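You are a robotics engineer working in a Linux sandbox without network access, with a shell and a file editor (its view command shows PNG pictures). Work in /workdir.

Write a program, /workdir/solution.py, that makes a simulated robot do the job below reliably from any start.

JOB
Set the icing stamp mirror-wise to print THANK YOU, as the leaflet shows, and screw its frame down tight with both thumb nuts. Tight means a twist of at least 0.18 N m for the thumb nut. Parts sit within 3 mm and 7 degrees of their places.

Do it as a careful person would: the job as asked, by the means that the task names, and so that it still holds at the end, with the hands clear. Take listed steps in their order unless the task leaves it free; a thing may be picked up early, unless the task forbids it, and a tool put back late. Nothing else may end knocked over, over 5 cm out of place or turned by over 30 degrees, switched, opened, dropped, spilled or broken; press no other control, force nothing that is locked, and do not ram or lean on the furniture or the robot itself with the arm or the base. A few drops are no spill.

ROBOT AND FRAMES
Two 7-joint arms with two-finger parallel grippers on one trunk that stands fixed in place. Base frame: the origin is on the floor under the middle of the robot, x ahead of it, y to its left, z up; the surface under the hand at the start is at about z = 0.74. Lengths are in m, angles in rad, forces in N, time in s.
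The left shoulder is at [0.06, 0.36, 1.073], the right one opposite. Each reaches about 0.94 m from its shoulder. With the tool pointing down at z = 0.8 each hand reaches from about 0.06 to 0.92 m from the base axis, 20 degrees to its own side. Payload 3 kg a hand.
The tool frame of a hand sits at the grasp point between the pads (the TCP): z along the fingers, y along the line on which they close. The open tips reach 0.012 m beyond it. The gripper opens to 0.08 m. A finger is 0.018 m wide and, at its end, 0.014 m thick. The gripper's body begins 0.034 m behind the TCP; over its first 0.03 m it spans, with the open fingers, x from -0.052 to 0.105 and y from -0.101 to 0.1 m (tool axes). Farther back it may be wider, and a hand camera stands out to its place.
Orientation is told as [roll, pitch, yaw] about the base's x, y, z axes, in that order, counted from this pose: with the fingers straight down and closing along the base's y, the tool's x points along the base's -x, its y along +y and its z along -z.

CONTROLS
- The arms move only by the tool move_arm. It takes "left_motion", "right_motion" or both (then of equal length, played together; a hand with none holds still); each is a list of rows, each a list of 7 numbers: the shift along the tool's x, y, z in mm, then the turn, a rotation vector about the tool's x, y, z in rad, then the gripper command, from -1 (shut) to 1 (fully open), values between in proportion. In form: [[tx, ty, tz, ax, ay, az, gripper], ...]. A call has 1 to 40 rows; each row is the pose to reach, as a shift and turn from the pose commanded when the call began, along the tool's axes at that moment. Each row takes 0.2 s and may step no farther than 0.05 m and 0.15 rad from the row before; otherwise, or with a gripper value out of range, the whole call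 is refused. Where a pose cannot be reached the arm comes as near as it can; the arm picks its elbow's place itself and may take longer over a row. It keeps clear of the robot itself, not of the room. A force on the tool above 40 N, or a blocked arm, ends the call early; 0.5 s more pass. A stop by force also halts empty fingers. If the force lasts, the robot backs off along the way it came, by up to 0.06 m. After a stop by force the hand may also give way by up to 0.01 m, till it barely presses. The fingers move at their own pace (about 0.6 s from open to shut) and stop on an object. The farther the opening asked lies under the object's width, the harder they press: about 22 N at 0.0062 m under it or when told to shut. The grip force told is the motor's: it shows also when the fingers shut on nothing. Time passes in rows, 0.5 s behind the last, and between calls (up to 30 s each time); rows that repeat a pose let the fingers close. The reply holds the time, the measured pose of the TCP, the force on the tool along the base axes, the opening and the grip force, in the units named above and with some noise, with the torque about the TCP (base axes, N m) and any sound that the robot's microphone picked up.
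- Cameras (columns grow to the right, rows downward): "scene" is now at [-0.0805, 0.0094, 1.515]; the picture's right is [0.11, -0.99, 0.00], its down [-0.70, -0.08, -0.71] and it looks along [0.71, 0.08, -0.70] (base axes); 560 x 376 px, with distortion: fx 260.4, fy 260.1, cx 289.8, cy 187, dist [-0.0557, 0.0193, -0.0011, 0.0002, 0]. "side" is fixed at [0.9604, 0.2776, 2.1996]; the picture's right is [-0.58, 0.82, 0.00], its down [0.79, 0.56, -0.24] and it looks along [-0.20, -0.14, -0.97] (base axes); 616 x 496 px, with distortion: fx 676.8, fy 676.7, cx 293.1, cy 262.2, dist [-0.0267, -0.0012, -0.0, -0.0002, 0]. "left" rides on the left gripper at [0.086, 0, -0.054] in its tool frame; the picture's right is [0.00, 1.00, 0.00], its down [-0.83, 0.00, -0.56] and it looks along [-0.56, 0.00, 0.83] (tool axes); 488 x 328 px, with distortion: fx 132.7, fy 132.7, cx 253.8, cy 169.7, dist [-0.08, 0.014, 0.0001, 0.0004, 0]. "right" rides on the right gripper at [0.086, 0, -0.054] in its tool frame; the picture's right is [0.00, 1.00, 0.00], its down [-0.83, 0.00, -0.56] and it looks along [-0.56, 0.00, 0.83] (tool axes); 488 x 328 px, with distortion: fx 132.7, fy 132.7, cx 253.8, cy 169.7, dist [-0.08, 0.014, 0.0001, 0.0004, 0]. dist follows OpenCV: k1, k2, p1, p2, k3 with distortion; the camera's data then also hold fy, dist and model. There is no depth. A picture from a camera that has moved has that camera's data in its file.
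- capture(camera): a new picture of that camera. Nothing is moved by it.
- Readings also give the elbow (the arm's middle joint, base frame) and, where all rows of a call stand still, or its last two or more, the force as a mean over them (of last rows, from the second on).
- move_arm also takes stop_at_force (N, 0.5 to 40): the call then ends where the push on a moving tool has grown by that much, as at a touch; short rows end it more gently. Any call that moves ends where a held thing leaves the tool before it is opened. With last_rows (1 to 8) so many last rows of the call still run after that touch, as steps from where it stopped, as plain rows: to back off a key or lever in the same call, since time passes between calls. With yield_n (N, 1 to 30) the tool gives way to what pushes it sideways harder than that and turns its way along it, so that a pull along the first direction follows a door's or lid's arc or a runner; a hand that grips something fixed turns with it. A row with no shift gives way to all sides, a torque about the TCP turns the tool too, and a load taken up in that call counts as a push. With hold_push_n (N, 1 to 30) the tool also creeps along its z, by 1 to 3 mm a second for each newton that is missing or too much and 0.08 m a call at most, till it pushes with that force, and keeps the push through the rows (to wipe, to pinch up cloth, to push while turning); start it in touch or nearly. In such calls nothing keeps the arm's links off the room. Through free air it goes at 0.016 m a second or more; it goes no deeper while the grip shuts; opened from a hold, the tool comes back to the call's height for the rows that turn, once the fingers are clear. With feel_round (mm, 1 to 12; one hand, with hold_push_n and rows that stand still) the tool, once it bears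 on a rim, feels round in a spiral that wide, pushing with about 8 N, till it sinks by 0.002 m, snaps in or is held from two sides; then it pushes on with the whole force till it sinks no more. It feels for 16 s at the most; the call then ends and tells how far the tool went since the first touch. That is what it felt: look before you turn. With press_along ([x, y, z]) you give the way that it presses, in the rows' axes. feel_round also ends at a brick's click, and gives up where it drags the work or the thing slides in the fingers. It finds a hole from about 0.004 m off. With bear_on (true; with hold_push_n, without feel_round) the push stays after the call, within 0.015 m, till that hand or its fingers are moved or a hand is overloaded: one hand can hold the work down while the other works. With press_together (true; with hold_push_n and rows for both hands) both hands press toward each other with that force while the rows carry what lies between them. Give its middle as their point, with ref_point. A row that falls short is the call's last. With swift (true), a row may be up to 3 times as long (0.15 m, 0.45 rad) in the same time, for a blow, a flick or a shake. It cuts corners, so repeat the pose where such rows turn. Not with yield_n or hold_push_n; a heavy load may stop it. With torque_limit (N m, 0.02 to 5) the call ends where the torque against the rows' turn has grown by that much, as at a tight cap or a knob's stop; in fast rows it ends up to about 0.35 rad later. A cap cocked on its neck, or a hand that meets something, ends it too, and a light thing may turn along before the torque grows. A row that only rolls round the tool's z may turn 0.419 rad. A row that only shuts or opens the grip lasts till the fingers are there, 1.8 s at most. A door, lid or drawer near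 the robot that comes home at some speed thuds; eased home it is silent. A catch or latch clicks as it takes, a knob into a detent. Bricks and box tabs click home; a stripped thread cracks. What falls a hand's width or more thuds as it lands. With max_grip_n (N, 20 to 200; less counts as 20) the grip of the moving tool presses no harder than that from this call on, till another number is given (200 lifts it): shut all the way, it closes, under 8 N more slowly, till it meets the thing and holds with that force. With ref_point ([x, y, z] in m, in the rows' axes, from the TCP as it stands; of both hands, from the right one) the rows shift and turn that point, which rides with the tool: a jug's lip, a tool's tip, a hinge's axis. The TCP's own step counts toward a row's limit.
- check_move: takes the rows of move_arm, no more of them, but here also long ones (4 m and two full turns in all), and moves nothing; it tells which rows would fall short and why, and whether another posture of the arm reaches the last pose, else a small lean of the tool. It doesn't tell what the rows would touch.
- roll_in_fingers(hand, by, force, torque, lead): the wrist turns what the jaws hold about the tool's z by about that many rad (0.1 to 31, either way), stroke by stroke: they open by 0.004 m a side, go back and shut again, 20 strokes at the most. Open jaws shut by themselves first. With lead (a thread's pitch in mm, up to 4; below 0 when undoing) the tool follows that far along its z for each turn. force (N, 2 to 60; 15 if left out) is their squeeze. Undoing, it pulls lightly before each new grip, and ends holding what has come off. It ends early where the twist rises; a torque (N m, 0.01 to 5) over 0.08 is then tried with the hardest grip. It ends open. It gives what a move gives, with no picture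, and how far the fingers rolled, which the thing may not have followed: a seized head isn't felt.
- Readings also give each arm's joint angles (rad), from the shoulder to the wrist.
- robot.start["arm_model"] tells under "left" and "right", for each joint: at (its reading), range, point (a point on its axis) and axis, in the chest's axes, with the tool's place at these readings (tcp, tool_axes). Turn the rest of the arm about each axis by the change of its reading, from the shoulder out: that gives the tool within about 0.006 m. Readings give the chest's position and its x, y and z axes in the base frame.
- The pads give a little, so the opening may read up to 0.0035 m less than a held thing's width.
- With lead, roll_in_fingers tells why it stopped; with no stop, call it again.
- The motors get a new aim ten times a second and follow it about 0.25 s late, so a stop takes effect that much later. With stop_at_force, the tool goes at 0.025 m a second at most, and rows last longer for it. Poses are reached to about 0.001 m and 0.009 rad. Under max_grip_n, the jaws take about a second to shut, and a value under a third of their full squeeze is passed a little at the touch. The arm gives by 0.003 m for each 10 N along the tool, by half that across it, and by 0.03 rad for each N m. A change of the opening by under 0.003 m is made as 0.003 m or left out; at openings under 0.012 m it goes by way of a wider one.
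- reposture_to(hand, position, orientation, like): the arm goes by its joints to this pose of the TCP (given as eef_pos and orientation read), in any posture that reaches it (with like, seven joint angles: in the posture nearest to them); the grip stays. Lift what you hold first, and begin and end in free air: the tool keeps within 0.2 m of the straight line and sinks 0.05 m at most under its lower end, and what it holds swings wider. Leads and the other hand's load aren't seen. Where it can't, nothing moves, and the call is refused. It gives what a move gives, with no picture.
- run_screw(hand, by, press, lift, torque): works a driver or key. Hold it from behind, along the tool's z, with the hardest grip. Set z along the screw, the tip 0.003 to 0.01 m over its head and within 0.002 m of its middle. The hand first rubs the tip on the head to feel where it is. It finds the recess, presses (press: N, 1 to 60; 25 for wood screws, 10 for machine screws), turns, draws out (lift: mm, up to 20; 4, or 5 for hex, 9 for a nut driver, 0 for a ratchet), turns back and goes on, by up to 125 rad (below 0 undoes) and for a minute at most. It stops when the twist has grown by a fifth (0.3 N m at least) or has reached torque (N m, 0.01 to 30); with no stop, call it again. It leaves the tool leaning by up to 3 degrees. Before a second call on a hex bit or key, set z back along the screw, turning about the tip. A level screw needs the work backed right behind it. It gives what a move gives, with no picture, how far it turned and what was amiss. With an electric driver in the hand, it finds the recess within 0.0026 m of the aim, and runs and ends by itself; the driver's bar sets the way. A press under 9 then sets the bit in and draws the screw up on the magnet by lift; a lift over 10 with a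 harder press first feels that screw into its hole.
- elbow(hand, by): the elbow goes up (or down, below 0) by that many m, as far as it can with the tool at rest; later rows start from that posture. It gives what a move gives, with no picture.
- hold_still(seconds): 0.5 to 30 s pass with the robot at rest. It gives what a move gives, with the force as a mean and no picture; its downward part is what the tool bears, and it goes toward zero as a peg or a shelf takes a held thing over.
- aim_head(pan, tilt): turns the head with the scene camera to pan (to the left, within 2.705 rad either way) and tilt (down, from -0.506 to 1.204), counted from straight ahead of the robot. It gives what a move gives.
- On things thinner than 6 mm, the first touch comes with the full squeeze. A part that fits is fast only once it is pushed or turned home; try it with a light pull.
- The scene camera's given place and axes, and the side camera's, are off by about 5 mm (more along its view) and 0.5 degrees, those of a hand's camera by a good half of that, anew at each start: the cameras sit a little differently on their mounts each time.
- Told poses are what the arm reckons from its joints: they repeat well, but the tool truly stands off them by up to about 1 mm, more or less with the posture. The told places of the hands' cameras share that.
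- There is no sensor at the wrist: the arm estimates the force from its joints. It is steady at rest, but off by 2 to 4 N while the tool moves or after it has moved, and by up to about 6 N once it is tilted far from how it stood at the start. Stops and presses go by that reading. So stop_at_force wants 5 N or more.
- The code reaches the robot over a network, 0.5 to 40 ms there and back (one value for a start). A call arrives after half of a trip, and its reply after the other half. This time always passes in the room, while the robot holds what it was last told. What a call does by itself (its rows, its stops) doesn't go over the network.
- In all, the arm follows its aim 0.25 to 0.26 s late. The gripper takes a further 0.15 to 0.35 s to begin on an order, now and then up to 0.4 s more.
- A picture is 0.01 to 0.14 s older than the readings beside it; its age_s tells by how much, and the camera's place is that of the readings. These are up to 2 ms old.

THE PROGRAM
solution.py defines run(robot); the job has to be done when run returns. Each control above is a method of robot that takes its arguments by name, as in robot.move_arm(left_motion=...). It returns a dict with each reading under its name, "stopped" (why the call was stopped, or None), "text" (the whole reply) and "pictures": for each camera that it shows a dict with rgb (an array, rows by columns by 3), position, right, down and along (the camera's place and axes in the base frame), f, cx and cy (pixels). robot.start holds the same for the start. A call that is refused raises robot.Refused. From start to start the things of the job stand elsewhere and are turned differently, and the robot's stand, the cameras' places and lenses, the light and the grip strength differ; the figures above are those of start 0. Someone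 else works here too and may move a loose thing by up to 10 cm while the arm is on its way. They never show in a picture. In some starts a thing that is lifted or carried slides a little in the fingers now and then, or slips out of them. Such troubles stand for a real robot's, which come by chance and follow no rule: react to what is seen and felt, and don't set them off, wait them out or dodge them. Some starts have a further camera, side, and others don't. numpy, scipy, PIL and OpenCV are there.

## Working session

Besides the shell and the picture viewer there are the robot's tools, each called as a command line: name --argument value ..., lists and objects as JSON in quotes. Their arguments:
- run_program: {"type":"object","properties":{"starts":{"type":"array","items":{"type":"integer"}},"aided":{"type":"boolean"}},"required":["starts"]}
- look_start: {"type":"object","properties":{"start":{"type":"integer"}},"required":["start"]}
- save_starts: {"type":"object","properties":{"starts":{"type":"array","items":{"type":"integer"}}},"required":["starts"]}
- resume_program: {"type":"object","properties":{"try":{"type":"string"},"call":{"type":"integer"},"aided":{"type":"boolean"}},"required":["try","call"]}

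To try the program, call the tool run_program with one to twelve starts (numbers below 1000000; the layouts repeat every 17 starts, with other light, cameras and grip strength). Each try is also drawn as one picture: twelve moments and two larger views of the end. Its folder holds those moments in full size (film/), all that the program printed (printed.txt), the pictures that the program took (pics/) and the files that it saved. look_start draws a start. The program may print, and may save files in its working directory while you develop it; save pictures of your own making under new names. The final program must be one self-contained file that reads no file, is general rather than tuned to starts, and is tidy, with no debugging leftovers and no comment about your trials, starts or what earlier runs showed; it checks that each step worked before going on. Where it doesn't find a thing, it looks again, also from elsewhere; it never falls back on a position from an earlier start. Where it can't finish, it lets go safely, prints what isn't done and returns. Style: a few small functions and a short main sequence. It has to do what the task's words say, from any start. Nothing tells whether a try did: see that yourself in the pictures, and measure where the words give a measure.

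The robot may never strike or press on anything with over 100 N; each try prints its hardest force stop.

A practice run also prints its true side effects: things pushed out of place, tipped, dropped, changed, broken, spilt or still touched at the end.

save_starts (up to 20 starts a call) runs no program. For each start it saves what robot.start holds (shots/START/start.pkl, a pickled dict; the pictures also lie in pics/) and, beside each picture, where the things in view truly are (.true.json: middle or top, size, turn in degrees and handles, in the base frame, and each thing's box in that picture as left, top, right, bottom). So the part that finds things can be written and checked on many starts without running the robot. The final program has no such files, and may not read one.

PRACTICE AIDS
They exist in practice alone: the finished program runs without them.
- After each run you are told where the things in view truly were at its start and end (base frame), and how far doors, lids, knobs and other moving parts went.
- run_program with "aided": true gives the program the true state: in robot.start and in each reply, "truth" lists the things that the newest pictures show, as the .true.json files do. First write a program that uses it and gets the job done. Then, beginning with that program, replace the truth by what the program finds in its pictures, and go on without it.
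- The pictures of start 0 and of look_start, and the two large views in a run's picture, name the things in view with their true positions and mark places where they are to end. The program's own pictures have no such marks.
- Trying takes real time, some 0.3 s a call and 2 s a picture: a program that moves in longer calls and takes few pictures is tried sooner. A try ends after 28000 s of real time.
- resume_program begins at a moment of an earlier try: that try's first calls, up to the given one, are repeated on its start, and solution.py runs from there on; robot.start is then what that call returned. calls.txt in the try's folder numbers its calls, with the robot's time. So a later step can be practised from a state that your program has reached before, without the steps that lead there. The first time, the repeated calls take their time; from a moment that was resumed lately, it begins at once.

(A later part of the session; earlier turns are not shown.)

```bash
cd /workdir && ls && cat build.sh && wc -l src/*.py
```

```text
build.sh
cal0.npy
data.py
dev.py
ex1.py
ex2.py
fitlog.py
geo1.py
geo2.py
glyphs.pkl
lib0.py
lib1.py
lint.py
mkres.py
mounts.pkl
nutlog.py
o1.txt
o2.txt
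off.py
p.out
pics
runs
rv.py
shots
show.py
sliplog.py
solution.py
src
src_bak1
src_bak2
src_bak3
src_bak4
start0
t1.py
t10.py
t11.py
t12.py
t13.py
t14.py
t15.py
t16.py
t17.py
t18.py
t19.py
t2.out
t2.py
t20.py
t3.py
t4.py
t5.py
t6.py
t7.out
t7.py
t8.py
t9.py
t_mounts.py
tools.py
v
x1.py
x10.py
x2.py
x3.py
x4.py
x5.py
x6.py
x7.py
x8.py
x9.py
x_res.py
z_dev.py
#!/bin/sh
# build.sh final | dev [experiment.py]
cd /workdir
if [ "$1" = final ]; then cat src/*.py > solution.py; else cat src/*.py z_dev.py $2 > solution.py; fi
python -c "compile(open('solution.py').read(),'s','exec')" && wc -l solution.py
  115 src/a_base.py
  119 src/b_shapes.py
  311 src/c_see.py
  199 src/d_move.py
  159 src/e_plan.py
  208 src/f_scene.py
  386 src/g_job.py
 1497 total
```

```bash
cd /workdir && cat src/a_base.py src/b_shapes.py
```

```text
"""Sets the icing stamp mirror-wise to THANK YOU and screws its frame down."""
import itertools
from collections import namedtuple
from contextlib import suppress
from functools import lru_cache, reduce

import cv2
import numpy as np
from scipy import ndimage
from scipy.spatial.transform import Rotation

MM = 0.001
UP = np.array([0.0, 0.0, 1.0])
DOWN = np.diag([-1.0, 1.0, -1.0])
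CORNERS = np.array(list(itertools.product((-1, 1), repeat=3)))


# ---------------------------------------------------------------- geometry

def rot(vector):
    return Rotation.from_rotvec(vector).as_matrix()


def rotvec(matrix):
    return Rotation.from_matrix(matrix).as_rotvec()


def spin(angle):
    return rot(np.multiply.outer(angle, UP))


def dot(a, b):
    return np.einsum("...k,...k", a, b)


def unit(v):
    return v / np.sqrt(dot(v, v) + 1e-24)[..., None]


def wrap(angle):
    return (angle + np.pi) % (2 * np.pi) - np.pi


def swing(a, b):
    """The smallest turn, as a rotation vector, that takes direction a to b."""
    axis = np.cross(a, b)
    return unit(axis + 1e-11) * np.arctan2(np.linalg.norm(axis), np.dot(a, b))


def pose(position=(0, 0, 0), rotation=np.eye(3)):
    T = np.zeros(np.broadcast_shapes(np.shape(position)[:-1], np.shape(rotation)[:-2]) + (4, 4))
    T[..., :3, :3], T[..., :3, 3], T[..., 3, 3] = rotation, position, 1
    return T


def step(six):
    return pose(six[:3], rot(six[3:]))


def inverse(T):
    return np.linalg.inv(T)


def carry(T, points):
    return np.asarray(points) @ np.swapaxes(T[..., :3, :3], -1, -2) + (T[..., None, :3, 3] if T.ndim > 2 else T[:3, 3])


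def moved(T, shift):
    return pose(shift) @ T


def heading(T):
    return np.arctan2(T[1, 0], T[0, 0])


def tilt(T):
    return np.arccos(np.clip(T[2, 2], -1, 1))


def apart(A, B):
    return np.linalg.norm(A[:3, 3] - B[:3, 3])


Box = namedtuple("Box", "pose half")


def box(x, y, z):
    """A box from its spans along the three axes, in mm."""
    spans = np.array([x, y, z]) * MM
    return Box(pose(spans.mean(1)), np.ptp(spans, axis=1) / 2)


def placed(T, boxes):
    return [Box(T @ b.pose, b.half) for b in boxes]


def corners_of(boxes):
    return np.concatenate([carry(T, CORNERS * half) for T, half in boxes])


def crossing(solid, start, ray, margin):
    """At which multiples of their length rays enter and leave a box."""
    T, half = solid
    start, ray = (start - T[:3, 3]) @ T[:3, :3], ray @ T[:3, :3] + 1e-12
    middle, reach = -start / ray, (half + margin) / abs(ray)
    return reduce(np.maximum, (middle - reach).T).T, reduce(np.minimum, (middle + reach).T).T


def hidden(eye, points, boxes):
    """Which points lie behind one of the boxes, seen from the eye."""
    result = np.zeros(np.broadcast_shapes(eye.shape, points.shape)[:-1], bool)
    for solid in boxes:
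        enter, leave = crossing(solid, eye, points - eye, -0.2 * MM)
        result |= (enter < leave) & (enter < 1) & (leave > 0)
    return result


# ---------------------------------------------------------------- the things' shapes (mm)

TABLE, BOARD_TOP = 0.740, 0.752
WALL = 0.575  # From the middle of the board to the wall on its left, at the least.

# Mixes of red, green and blue in which a part stands out brighter than what is round it.
LIGHT, DARK, PALE = (0, 1, 0), (0, -1, 0), (1, 0, 0)
TEAL, BLUE, YELLOW, STEEL, WOOD = (-0.7, 1, -0.3), (-1, 0, 1), (0.5, 0.5, -1), (1, 0.5, -1), (1, 0, -1)

# Points on a part's edges, each with the normals of the two faces that meet there, and what may hide them.
Edges = namedtuple("Edges", "colour points along first second length blinds")
Shape = namedtuple("Shape", "parts boxes")


def oblong(half_x, half_y, x=0, y=0):
    return np.array([[-1, -1], [1, -1], [1, 1], [-1, 1]]) * [half_x, half_y] + [x, y]


def ring(radius, corners=24):
    angles = np.arange(corners) * 2 * np.pi / corners
    return radius * np.c_[np.cos(angles), np.sin(angles)]


def prism(colour, outlines, low, high, spacing, blinds=(), axes=(0, 1, 2)):
    """The edges of a prism. Its outlines run anticlockwise, those of its holes clockwise."""
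    rows = []

    def add(a, b, first, second):
        length = np.linalg.norm(b - a)
        count = max(1, round(length / spacing))
        for k in range(count):
            rows.append([*(a + (b - a) * (k + 0.5) / count), *(b - a) / length, *first, *second, length / count])

    for outline in outlines:
        corners = np.c_[outline, np.zeros(len(outline))]
        walls = unit(np.cross(np.roll(corners, -1, 0) - corners, UP))
        for a, b, wall, last in zip(corners, np.roll(corners, -1, 0), walls, np.roll(walls, 1, 0)):
            add(a + high * UP, b + high * UP, UP, wall)
            add(a + low * UP, b + low * UP, -UP, wall)
            if np.cross(last, wall)[2] > 0 and high - low > spacing:
                add(a + low * UP, a + high * UP, last, wall)
    rows = np.array(rows)
    points, along, first, second = (rows[:, 3 * k + np.array(axes)] for k in range(4))
    return Edges(colour, points * MM, along, first, second, rows[:, 12] * MM, blinds)


PITCH, ROW, STUD = 23, 22, 94
POCKETS = [oblong(10.5, 13.5, PITCH * i, ROW * j)[::-1] for i in range(-2, 3) for j in (-1, 1)]
WINDOWS = [oblong(56.7, 10.5, 0, ROW * j)[::-1] for j in (-1, 1)]

# The board, the block and the frame have their origin in the middle of their top face.
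BOARD = Shape([prism(BLUE, [oblong(300, 165)], -12, 0, 12)], [box((-300, 300), (-165, 165), (-12, 0))])
BLOCK_BOXES = [box((-111, 111), (-52, 52), (-24, -4)), box((-108, 108), (-49, -35.5), (-4, 0)),
               box((-108, 108), (35.5, 49), (-4, 0)), *(box((x - 3, x + 3), (-3, 3), (-4, 15)) for x in (-STUD, STUD))]
BLOCK = Shape([prism(TEAL, [oblong(108, 49)], -4, 0, 4, BLOCK_BOXES), prism(TEAL, POCKETS, -10, 0, 4, BLOCK_BOXES)],
              BLOCK_BOXES)
LIPS = [box((-55, 55), (y - 1.5, y + 1.5), (-2.5, 12.5)) for y in (-50.5, 50.5)]
FRAME = Shape([prism(PALE, [oblong(108, 52), *WINDOWS], -2.5, 0, 4, LIPS)], LIPS)
RIM = Shape([prism(PALE, [oblong(108, 52)], -2.5, 0, 4, LIPS)], LIPS)
PLATE = box((-108, 108), (-52, 52), (-2.5, 0))
BLOCK_TOP, FRAME_TOP = 0.7766, 0.767
FRAME_SEAT = pose(2.9 * MM * UP)

# A nut has its origin in its middle and z along its thread.
THREAD_PITCH = 1.0
NUT_BOXES = [Box(pose(rotation=spin(a)), np.array([12.4, 5.1, 5.5]) * MM) for a in np.arange(4) * np.pi / 4]
NUT = Shape([prism(YELLOW, [ring(13.4)], -5.5, 5.5, 12), prism(PALE, [ring(2.9, 12)[::-1]], -5.5, 5.5, 12)], NUT_BOXES)

# A tile has its origin in the middle of its body, z toward the glyph and y toward the glyph's top.
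STROKES = {
    "T": [[(-6, 6.7), (6, 6.7)], [(0, 6.7), (0, -6.7)]],
    "H": [[(-5.5, -6.7), (-5.5, 6.7)], [(5.5, -6.7), (5.5, 6.7)], [(-5.5, 0), (5.5, 0)]],
    "A": [[(-6.2, -6.7), (0, 6.9), (6.2, -6.7)], [(-4, -2.4), (4, -2.4)], [(0, -2), (0, 5)]],
    "N": [[(-5.5, 6.7), (-5.5, -6.7), (5.5, 6.7), (5.5, -6.7)]],
    "K": [[(5.2, -6.7), (5.2, 6.7)], [(-5.5, 6.9), (5, -1.5)], [(-5.8, -6.8), (2, 0.6)]],
    "Y": [[(-5.8, 6.8), (0, 0), (5.8, 6.8)], [(0, 0), (0, -6.8)]],
    "O": [[(5.5 * np.sin(a), 6.9 * np.cos(a)) for a in np.linspace(0, 2 * np.pi, 13)]],
    "U": [[(-5.3, 6.7), (-5.3, -1), (-4, -4.7), (0, -6.4), (4, -4.7), (5.3, -1), (5.3, 6.7)]],
    "heart": [[(0, -5.7), (6.2, 2.5), (5.6, 5.2), (3.3, 6), (0, 4), (-3.3, 6), (-5.6, 5.2), (-6.2, 2.5), (0, -5.7)]],
}
TILE_SECTION = np.array([[-13, -10], [13, -10], [13, -6], [10, -6], [10, 10], [-10, 10], [-10, -6], [-13, -6]])
TILE_BOXES = [box((-10, 10), (-10, 10), (-10, 10)), box((-10, 10), (-13, 13), (-10, -6)),
              box((-7, 7), (-8, 8), (10, 13.5))]
TILE = Shape([prism(LIGHT, [TILE_SECTION], -10, 10, 2.5, TILE_BOXES, axes=(2, 0, 1))], TILE_BOXES)


def glyph_picture(name):
    """A glyph as it stands on its tile, at 16 pixels a mm, with x down the rows."""
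    canvas = np.zeros((288, 288), np.uint8)
    lines = [np.int32(np.round(np.array(line)[:, ::-1] * 16 + 143.5)) for line in STROKES[name]]
    cv2.polylines(canvas, lines, False, 255, 45)
    return cv2.fillPoly(canvas, lines, 255) if name == "heart" else canvas


def glyph_outlines(name):
    contours, _ = cv2.findContours(glyph_picture(name), cv2.RETR_CCOMP, cv2.CHAIN_APPROX_NONE)
    return [(cv2.approxPolyDP(contour, 4, True)[:, 0, ::-1] - 143.5) / 16 for contour in contours]


def lettered(outlines):
    return Shape([*TILE.parts, prism(DARK, outlines, 10, 13.5, 2, TILE_BOXES[:2])], TILE_BOXES)


SHAPES = {name: lettered(glyph_outlines(name)) for name in STROKES}
SHAPES.update(tile=lettered([oblong(6.5, 7.5)]), cube=TILE, nut=NUT)

# The ways in which a tile rests on a flat top: upright, on a flush side, on a flange and on its glyph.
RESTS = [rot(np.radians(v)) for v in ((0, 0, 0), (0, 90, 0), (101, 0, 0), (180, 0, 0))]

# The glyphs and their seats on the block as the leaflet shows them, from the robot's left: the far row first.
TYPE = [(glyph, pose([PITCH * (k - 2) * MM, ROW * row * MM, 5.4 * MM]))
        for row, glyphs in ((1, "K N A H T"), (-1, "heart U O Y heart")) for k, glyph in enumerate(glyphs.split())]

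# What shows of the block under the frame: its wooden base and the glyphs.
LETTERING = [outline + seat[:2, 3] / MM for glyph, seat in TYPE for outline in glyph_outlines(glyph)]
STAMP = Shape([prism(WOOD, [oblong(111, 52)], -24, -4, 2, placed(FRAME_SEAT, [PLATE, *LIPS])),
               prism(DARK, LETTERING, 15.4, 18.9, 4)], BLOCK_BOXES)
```

```bash
cd /workdir && cat src/g_job.py
```

```text
# ---------------------------------------------------------------- the job

NUDGES = np.array([(0, 0), (1, 0), (-1, 0), (0, 1), (0, -1)]) * 1.3 * MM
NUT_OPENING, NUT_DOWN = 35 * MM, 1.5 * MM
TWIST = 0.25  # N m. It is over the 0.18 that is asked, because the arm feels a twist only roughly.


def seats_of(kind, seat):
    """A seat on the block, and its half turn if the thing looks the same that way round."""
    return [seat, seat @ pose(rotation=spin(np.pi))][:2 if kind in ("H", "N", "O") else 1]


def take(arm, grasp):
    """Grips a thing and gives its pose in the tool frame."""
    arm.opening = grasp.opening
    arm.travel(raised(grasp.tool))
    if not arm.go(grasp.tool, stop_at_force=12) and apart(arm.at, grasp.tool) > 4 * MM:
        raise Trouble("the fingers met something on their way down")
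    arm.settle(grasp.tool, MM)
    arm.grip(0)
    if arm.read("width") < grasp.width / 2:
        raise Trouble("the fingers shut on nothing")
    return moved(grasp.held, carry(inverse(arm.at), grasp.tool[:3, 3]) * [1, 0, 1])


def holding(arm):
    return arm.opening == 0 and arm.read("width") > 1.5 * MM


def put_down(arm, thing, held, release):
    """Lets go of a thing on the board and notes how it will lie."""
    arm.travel(raised(release))
    arm.go(moved(release, 0.5 * MM * UP), stop_at_force=8)
    T, faces = arm.at @ held, thing.handling.faces
    face = T[:3, :3] @ faces[np.argmax(faces @ T[2, :3])]
    thing.pose = pose([*T[:2, 3], BOARD_TOP + 0.009], rot(swing(face, UP)) @ T[:3, :3])
    arm.grip(arm.read("width") + 16 * MM)
    arm.rise()


def after_slide(view, arm, thing, held):
    """A held thing's pose in the tool frame, allowing for how far it is seen to have slid down in the fingers."""
    slides = np.arange(-3, 10) * MM
    slide = slides[agreement([view], SHAPES[thing.kind], arm.at @ moved(held, np.outer(slides, UP))).argmax()]
    return moved(held, (slide - 0.5 * MM) * UP) if slide > 2.5 * MM else held


def fit(scene, arm, thing, held, seats):
    """Lowers the thing in the hand into its seat on the block and lets go."""
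    seat = min(seats, key=lambda seat: arm.strain(scene.block @ seat @ inverse(held)))
    arm.travel(raised(scene.block @ seat @ inverse(held)))
    view = arm.look()
    held = after_slide(view, arm, thing, held)
    view.blinds += placed(arm.at @ held, SHAPES[thing.kind].boxes)
    scene.locate_block([view])
    goal = scene.block @ seat @ inverse(held)
    for nudge in NUDGES:
        aim = goal @ pose([*nudge, 0])
        if not arm.go(moved(aim, 8 * MM * UP), stop_at_force=10):
            break
        arm.settle(moved(aim, 8 * MM * UP))
        arm.go(moved(aim, -0.5 * MM * UP), stop_at_force=12)
        if holding(arm) and arm.at[2, 3] < goal[2, 3] + 2 * MM:
            thing.pose = scene.block @ seat
            arm.grip(arm.read("width") + 8 * MM)
            return arm.rise()
    raise Trouble(f"the {thing.kind} did not go into its place")


def seated(scene, thing, seats):
    if thing.kind == "nut":
        return apart(thing.pose, scene.block @ seats[0]) < 4 * MM and tilt(thing.pose) < 0.1
    return any(apart(thing.pose, scene.block @ seat) < 2 * MM and tilt(thing.pose) < 0.1
               and abs(wrap(heading(thing.pose) - heading(scene.block @ seat))) < 0.1 for seat in seats)


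def looks_like(views, kind, T):
    return (yellowness(views, T) if kind == "nut" else likeness(views, kind, T)) > 0.5


def check_seat(scene, arm, thing, seats):
    """Looks at a thing that was just let go of in its seat."""
    view = arm.look()
    scene.locate_block([view])
    others = scene.boxes_round(thing.pose[:3, 3], thing)
    thing.pose = refine([view], SHAPES[thing.kind], thing.pose, FLAT, others)
    return looks_like([view], thing.kind, thing.pose) and seated(scene, thing, seats)


def let_go(arm):
    """Frees a hand. What it holds is first lowered till it rests."""
    if holding(arm):
        arm.go(pose([*arm.aim[:2, 3], TABLE + 0.016], arm.aim[:3, :3]), stop_at_force=8)
        arm.grip(arm.read("width") + 8 * MM)
    arm.rise()


def persist(scene, attempt, *arguments):
    """Repeats an attempt till it tells of success. After a trouble it frees the hands and looks round afresh."""
    troubles = []
    for _ in range(20):
        try:
            if attempt(scene, *arguments):
                return
        except Trouble as trouble:
            troubles.append(trouble)
            if len(troubles) > 6:
                break
            with suppress(Trouble):
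                for arm in scene.arms:
                    let_go(arm)
                overview(scene, SHIFTS[len(troubles) % 3])
                if len(troubles) % 3 == 0:
                    survey(scene, 0.02)
    raise Failure(troubles[-1] if troubles else "the step did not come out right in many tries")


def handle(scene, thing, kind, seats, fitters):
    """Takes a thing to its seat if one grasp will do, else to a better place. Tells whether it is seated."""
    goals = [scene.block @ seat for seat in seats]
    grasps, relief = grasps_of(thing, scene.relief(thing)), scene.relief(thing, without=thing)
    plan = plan_fitting(thing, grasps, goals, [arm for arm in scene.arms if arm in fitters])
    if thing.kind != kind or plan.cost > 15:
        regrasp = plan_regrasp(thing, grasps, relief, goals, scene.arms, fitters)
        plan = regrasp if thing.kind != kind or regrasp.cost < plan.cost else plan
    if plan.cost > 200:
        raise Trouble(f"the {kind} lies where it cannot be gripped")
    arm = scene.use(plan.arm)
    held = take(arm, plan.grasp)
    try:
        if plan.release is not None:
            put_down(arm, thing, held, plan.release)
            return False
        fit(scene, arm, thing, held, seats)
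    except Trouble:
        thing.pose = pose([*arm.at[:2, 3], scene.ground(arm.at[:3, 3]) + 0.011])
        if holding(arm):
            grasp = Grasps(*(np.array([column]) for column in plan.grasp._replace(held=held)))
            put_down(arm, thing, held, plan_regrasp(thing, grasp, relief, goals, [arm], fitters).release)
        raise
    return check_seat(scene, arm, thing, seats)


def bring(scene, kind, seat, fitters):
    """Finds a tile or a nut and takes it one move toward its seat on the block. Tells whether it is there."""
    seats = seats_of(kind, seat)
    thing = find(scene, kind, [scene.block @ seat for seat in seats])
    if not (thing.kind == kind and seated(scene, thing, seats) or handle(scene, thing, kind, seats, fitters)):
        return False
    scene.loose.remove(thing)
    scene.fitted.append((kind, seat))
    return True


def draw_block_near(scene):
    """Slides the block toward the robot till every pocket is in reach of an upright hand."""
    def strain(block):
        holds = Thing(0, "tile", None).fitting_holds
        return max(min(fitting_strain(arm, holds, [block @ seat]).min() for arm in scene.arms) for _, seat in TYPE)

    for _ in range(3):
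        if strain(scene.block @ pose([0, 3 * MM, 0])) == 0:
            return
        gap = -carry(inverse(scene.block) @ scene.frame, CORNERS * PLATE.half)[:, 1].max() - 0.052
        ways = np.arange(0, max(min(gap - 0.006, 0.04), MM), MM)
        way = min(ways, key=lambda way: strain(scene.block @ pose([0, 8 * MM - way, 0])))
        if way < 2 * MM:
            return
        arm = scene.use(scene.arm_on(scene.block[1, 3]))
        hook = tool([0, -ROW * MM, 9.3 * MM], np.pi / 2)
        arm.opening = 0.0775
        arm.travel(raised(scene.block @ hook))
        scene.locate_block([arm.look()])
        if arm.go(scene.block @ hook, stop_at_force=8):
            arm.go(scene.block @ moved(hook, [0, -way - 4 * MM, 0]), stop_at_force=15)
            scene.block = pose([*(arm.at @ inverse(moved(hook, [0, -4 * MM, 0])))[:2, 3], BLOCK_TOP], scene.block[:3, :3])
            arm.go(scene.block @ hook)
        arm.rise()
        scene.locate_block([arm.look()])


def check_type(scene):
    """Looks at every tile on the block. Those that do not seem as the leaflet shows them count as loose again."""
    views = scene.use(scene.arms[0]).look_round(scene.block[:3, 3], OVER_BLOCK, CRUISE)
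    scene.locate_block(views)
    fitted, scene.fitted = scene.fitted, []
    for kind, seat in fitted:
        if looks_like(views, kind, scene.block @ seat):
            scene.fitted.append((kind, seat))
        else:
            scene.loose.append(Thing(SURE, kind, scene.block @ seat))


def fill_pockets(scene):
    for glyph, seat in TYPE:
        if not any(apart(seat, filled) < MM for _, filled in scene.fitted):
            persist(scene, bring, glyph, seat, list(scene.arms))


def set_type(scene):
    """Fills the far row and then the near row, looks them over and puts right what is amiss."""
    fill_pockets(scene)
    check_type(scene)
    fill_pockets(scene)
    return True


def hover(scene, arm, spot, opening):
    """Takes a hand over a spot on the block and looks where the block is."""
    arm.opening = opening
    arm.travel(raised(scene.block @ spot))
    view = arm.look()
    scene.locate_block([view])
    return view


def lower_frame(scene, arm, held):
    """Lowers the frame in the hand over the tiles and the studs. Tells whether it went home."""
    arm.travel(raised(scene.block @ FRAME_SEAT @ inverse(held)))
    for nudge in NUDGES:
        held = inverse(arm.at) @ locate([arm.look()], FRAME, arm.at @ held, slack=PINCHED)
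        goal = scene.block @ FRAME_SEAT @ pose([*nudge, 0]) @ inverse(held)
        arm.settle(moved(goal, 24 * MM * UP))
        arm.go(goal, stop_at_force=8)
        scene.frame = refine([arm.look()], FRAME, arm.at @ held, FREE, scene.fitted_boxes(), COARSE_TO_FINE)
        if arm.at[2, 3] < goal[2, 3] + 3.5 * MM and tilt(scene.frame) < 0.06:
            return True
        arm.rise()
    return False


def check_frame(scene, arm):
    """Looks from two sides whether the frame lies flat on the block."""
    views = arm.look_round(scene.block[:3, 3], OVER_BLOCK, CRUISE)
    scene.block = refine(views, STAMP, scene.block, FLAT, radii=COARSE_TO_FINE)
    seat = scene.block @ FRAME_SEAT
    rim = refine(views, RIM, seat, FREE, scene.fitted_boxes(), COARSE_TO_FINE)
    scene.framed = agreement(views, RIM, rim[None]).item() > POSSIBLE and apart(rim, seat) < 4 * MM and tilt(rim) < 0.04
    if scene.framed:
        scene.frame = seat
    return scene.framed


def take_frame(scene, arm, lip):
    arm.opening = 14 * MM
    arm.travel(raised(scene.frame @ lip))
    scene.frame = locate([arm.look()], FRAME, scene.frame, slack=FREE if tilt(scene.frame) else FLAT)
    return take(arm, Grasps(scene.frame @ lip, inverse(lip), 14 * MM, 3 * MM, 0))


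def lay_frame(scene):
    """Lays the frame on the block, held by its near lip. If it has fallen or will not go home, it goes back first."""
    arm = scene.use(scene.arm_on(scene.frame_rest[1, 3]))
    if scene.covered and check_frame(scene, arm):
        return True
    lip = tool([0, -50.5 * MM, 13 * MM], np.pi / 2 * (1 - arm.side))
    fallen = apart(scene.frame, scene.frame_rest) > 15 * MM or tilt(scene.frame) > 0.1
    if not fallen:
        hover(scene, arm, FRAME_SEAT @ lip, 14 * MM)
    held = take_frame(scene, arm, lip)
    if not fallen and lower_frame(scene, arm, held):
        arm.grip(7.5 * MM)
        arm.rise()
        if not check_frame(scene, arm):
            raise Trouble("the frame does not lie flat on the block")
        return True
    arm.travel(raised(scene.frame_rest @ lip))
    let_go(arm)
    overview(scene, 0)
    scene.frame_rest = scene.frame
    set_type(scene)
    return False


def stud_of(arm):
    """Where a nut rests on the stud at an arm's end of the block, before it is turned."""
    return pose([-arm.side * STUD * MM, 0, 14.8 * MM], spin(np.pi / 2))


def nut_gap(scene, arm):
    """How far the nut at an arm's end of the block stands off the frame. Infinite if there is no nut."""
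    view = hover(scene, scene.use(arm), stud_of(arm) @ tool([0, 0, 0]), NUT_OPENING)
    halfway = scene.block @ moved(stud_of(arm), -3 * MM * UP)
    nut = refine([view], NUT, halfway, np.array([0.5, 0.5, 5, 0, 0, 0]) * MM, radii=(5, 3, 2, 1.5))
    return nut[2, 3] - 5.5 * MM - scene.frame[2, 3] if merit([view], "nut", nut) > POSSIBLE else np.inf


def reach_for_nut(scene, arm):
    """Puts an arm's fingers round its nut, while the other bears down on the frame so that the block cannot turn."""
    holder = scene.use(scene.arm_on(-arm.side))
    spot = tool([arm.side * 93 * MM, -34 * MM, 21 * MM], np.pi / 2 * (1 + arm.side))
    hover(scene, holder, spot, 0)
    leaning_away = scene.block @ spot @ pose(rotation=rot([0, -0.45, 0]))
    holder.go(raised(leaning_away))
    holder.go(leaning_away, stop_at_force=8)
    holder.play(np.array([holder.aim] * 5), hold_push_n=12, press_along=(-holder.aim[2, :3]).tolist(), bear_on=True)
    holder.aim = holder.at
    scene.arms.reverse()
    spot = stud_of(arm) @ tool([0, 0, 6 * MM])
    hover(scene, arm, spot, NUT_OPENING)
    if not arm.go(scene.block @ spot, stop_at_force=10) and apart(arm.at, scene.block @ spot) > 3 * MM:
        raise Trouble("the fingers met something on their way down to the nut")


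def centre_on_nut(scene, arm, height, yaw):
    """Sets the open fingers afresh round the nut, since the block gives a little as the nut is turned."""
    arm.opening = NUT_OPENING
    arm.go(tool([*arm.aim[:2, 3], BLOCK_TOP + height], yaw))
    arm.mind_elbow()
    scene.locate_block([arm.look()])
    arm.settle(tool([*(scene.block @ stud_of(arm))[:2, 3], BLOCK_TOP + height], yaw), 0.6 * MM)


def screw_on(scene, arm):
    """Puts a nut on the stud at an arm's end of the block and runs it down. One that binds is turned back."""
    if nut_gap(scene, arm) == np.inf:
        scene.fitted = [(kind, seat) for kind, seat in scene.fitted if apart(seat, stud_of(arm)) > MM]
        persist(scene, bring, "nut", stud_of(arm), [arm])
    reach_for_nut(scene, arm)
    for _ in range(4):
        centre_on_nut(scene, arm, 21 * MM, 0)
        if arm.roll(20, torque=TWIST):
            break
    gap = nut_gap(scene, arm)
    if NUT_DOWN < gap < np.inf:
        reach_for_nut(scene, arm)
        arm.roll(-20)
        let_go(arm)
    return gap < NUT_DOWN


def wring(scene, arm, twist, stops, strokes):
    """Turns a nut in slow strokes with the full grip, till so many of them have met a twist. Tells whether they did."""
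    for _ in range(strokes):
        centre_on_nut(scene, arm, 19 * MM, 0.4)
        arm.opening = 0
        stops -= not arm.play(arm.aim @ pose(rotation=spin(0.05 * np.r_[[0] * 5, 1:17])), torque_limit=twist)
        arm.grip(NUT_OPENING)
        if not stops:
            break
    return not stops


def tighten(scene, arm):
    """Draws a nut up tight, and then as much further as the grip allows, short of harm."""
    reach_for_nut(scene, arm)
    for _ in range(3):
        if wring(scene, arm, TWIST - 0.04, 3, 6):
            wring(scene, arm, TWIST + 0.1, 3, 6)
            return nut_gap(scene, arm) < NUT_DOWN
        centre_on_nut(scene, arm, 21 * MM, 0)
        arm.roll(20, torque=TWIST)
    raise Failure(f"the {arm.name} nut does not feel tight")


def prepare(scene):
    """Finds everything, and brings the block into reach."""
    overview(scene, 0)
    scene.frame_rest = scene.frame
    for arm in list(scene.arms):
        calibrate(scene, arm)
    draw_block_near(scene)
    survey(scene, 0)
    scene.frame_rest = scene.frame
    return True


def run(robot):
    scene = Scene(robot)
    left, right = scene.arms
    steps = [("finding the stamp", prepare), ("setting the tiles", set_type), ("laying the frame", lay_frame),
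             ("screwing on the left nut", screw_on, left), ("screwing on the right nut", screw_on, right),
             ("tightening the left nut", tighten, left), ("tightening the right nut", tighten, right)]
    try:
        while steps:
            persist(scene, *steps[0][1:])
            steps.pop(0)
        print("Done: the stamp is set and screwed down.")
    except (Failure, robot.Refused) as failure:
        print(f"Stopped, because {failure}. Not done: {', '.join(name for name, *_ in steps)}.")
    for arm in scene.arms:
        with suppress(Trouble, robot.Refused):
            let_go(arm)
            arm.park()
```

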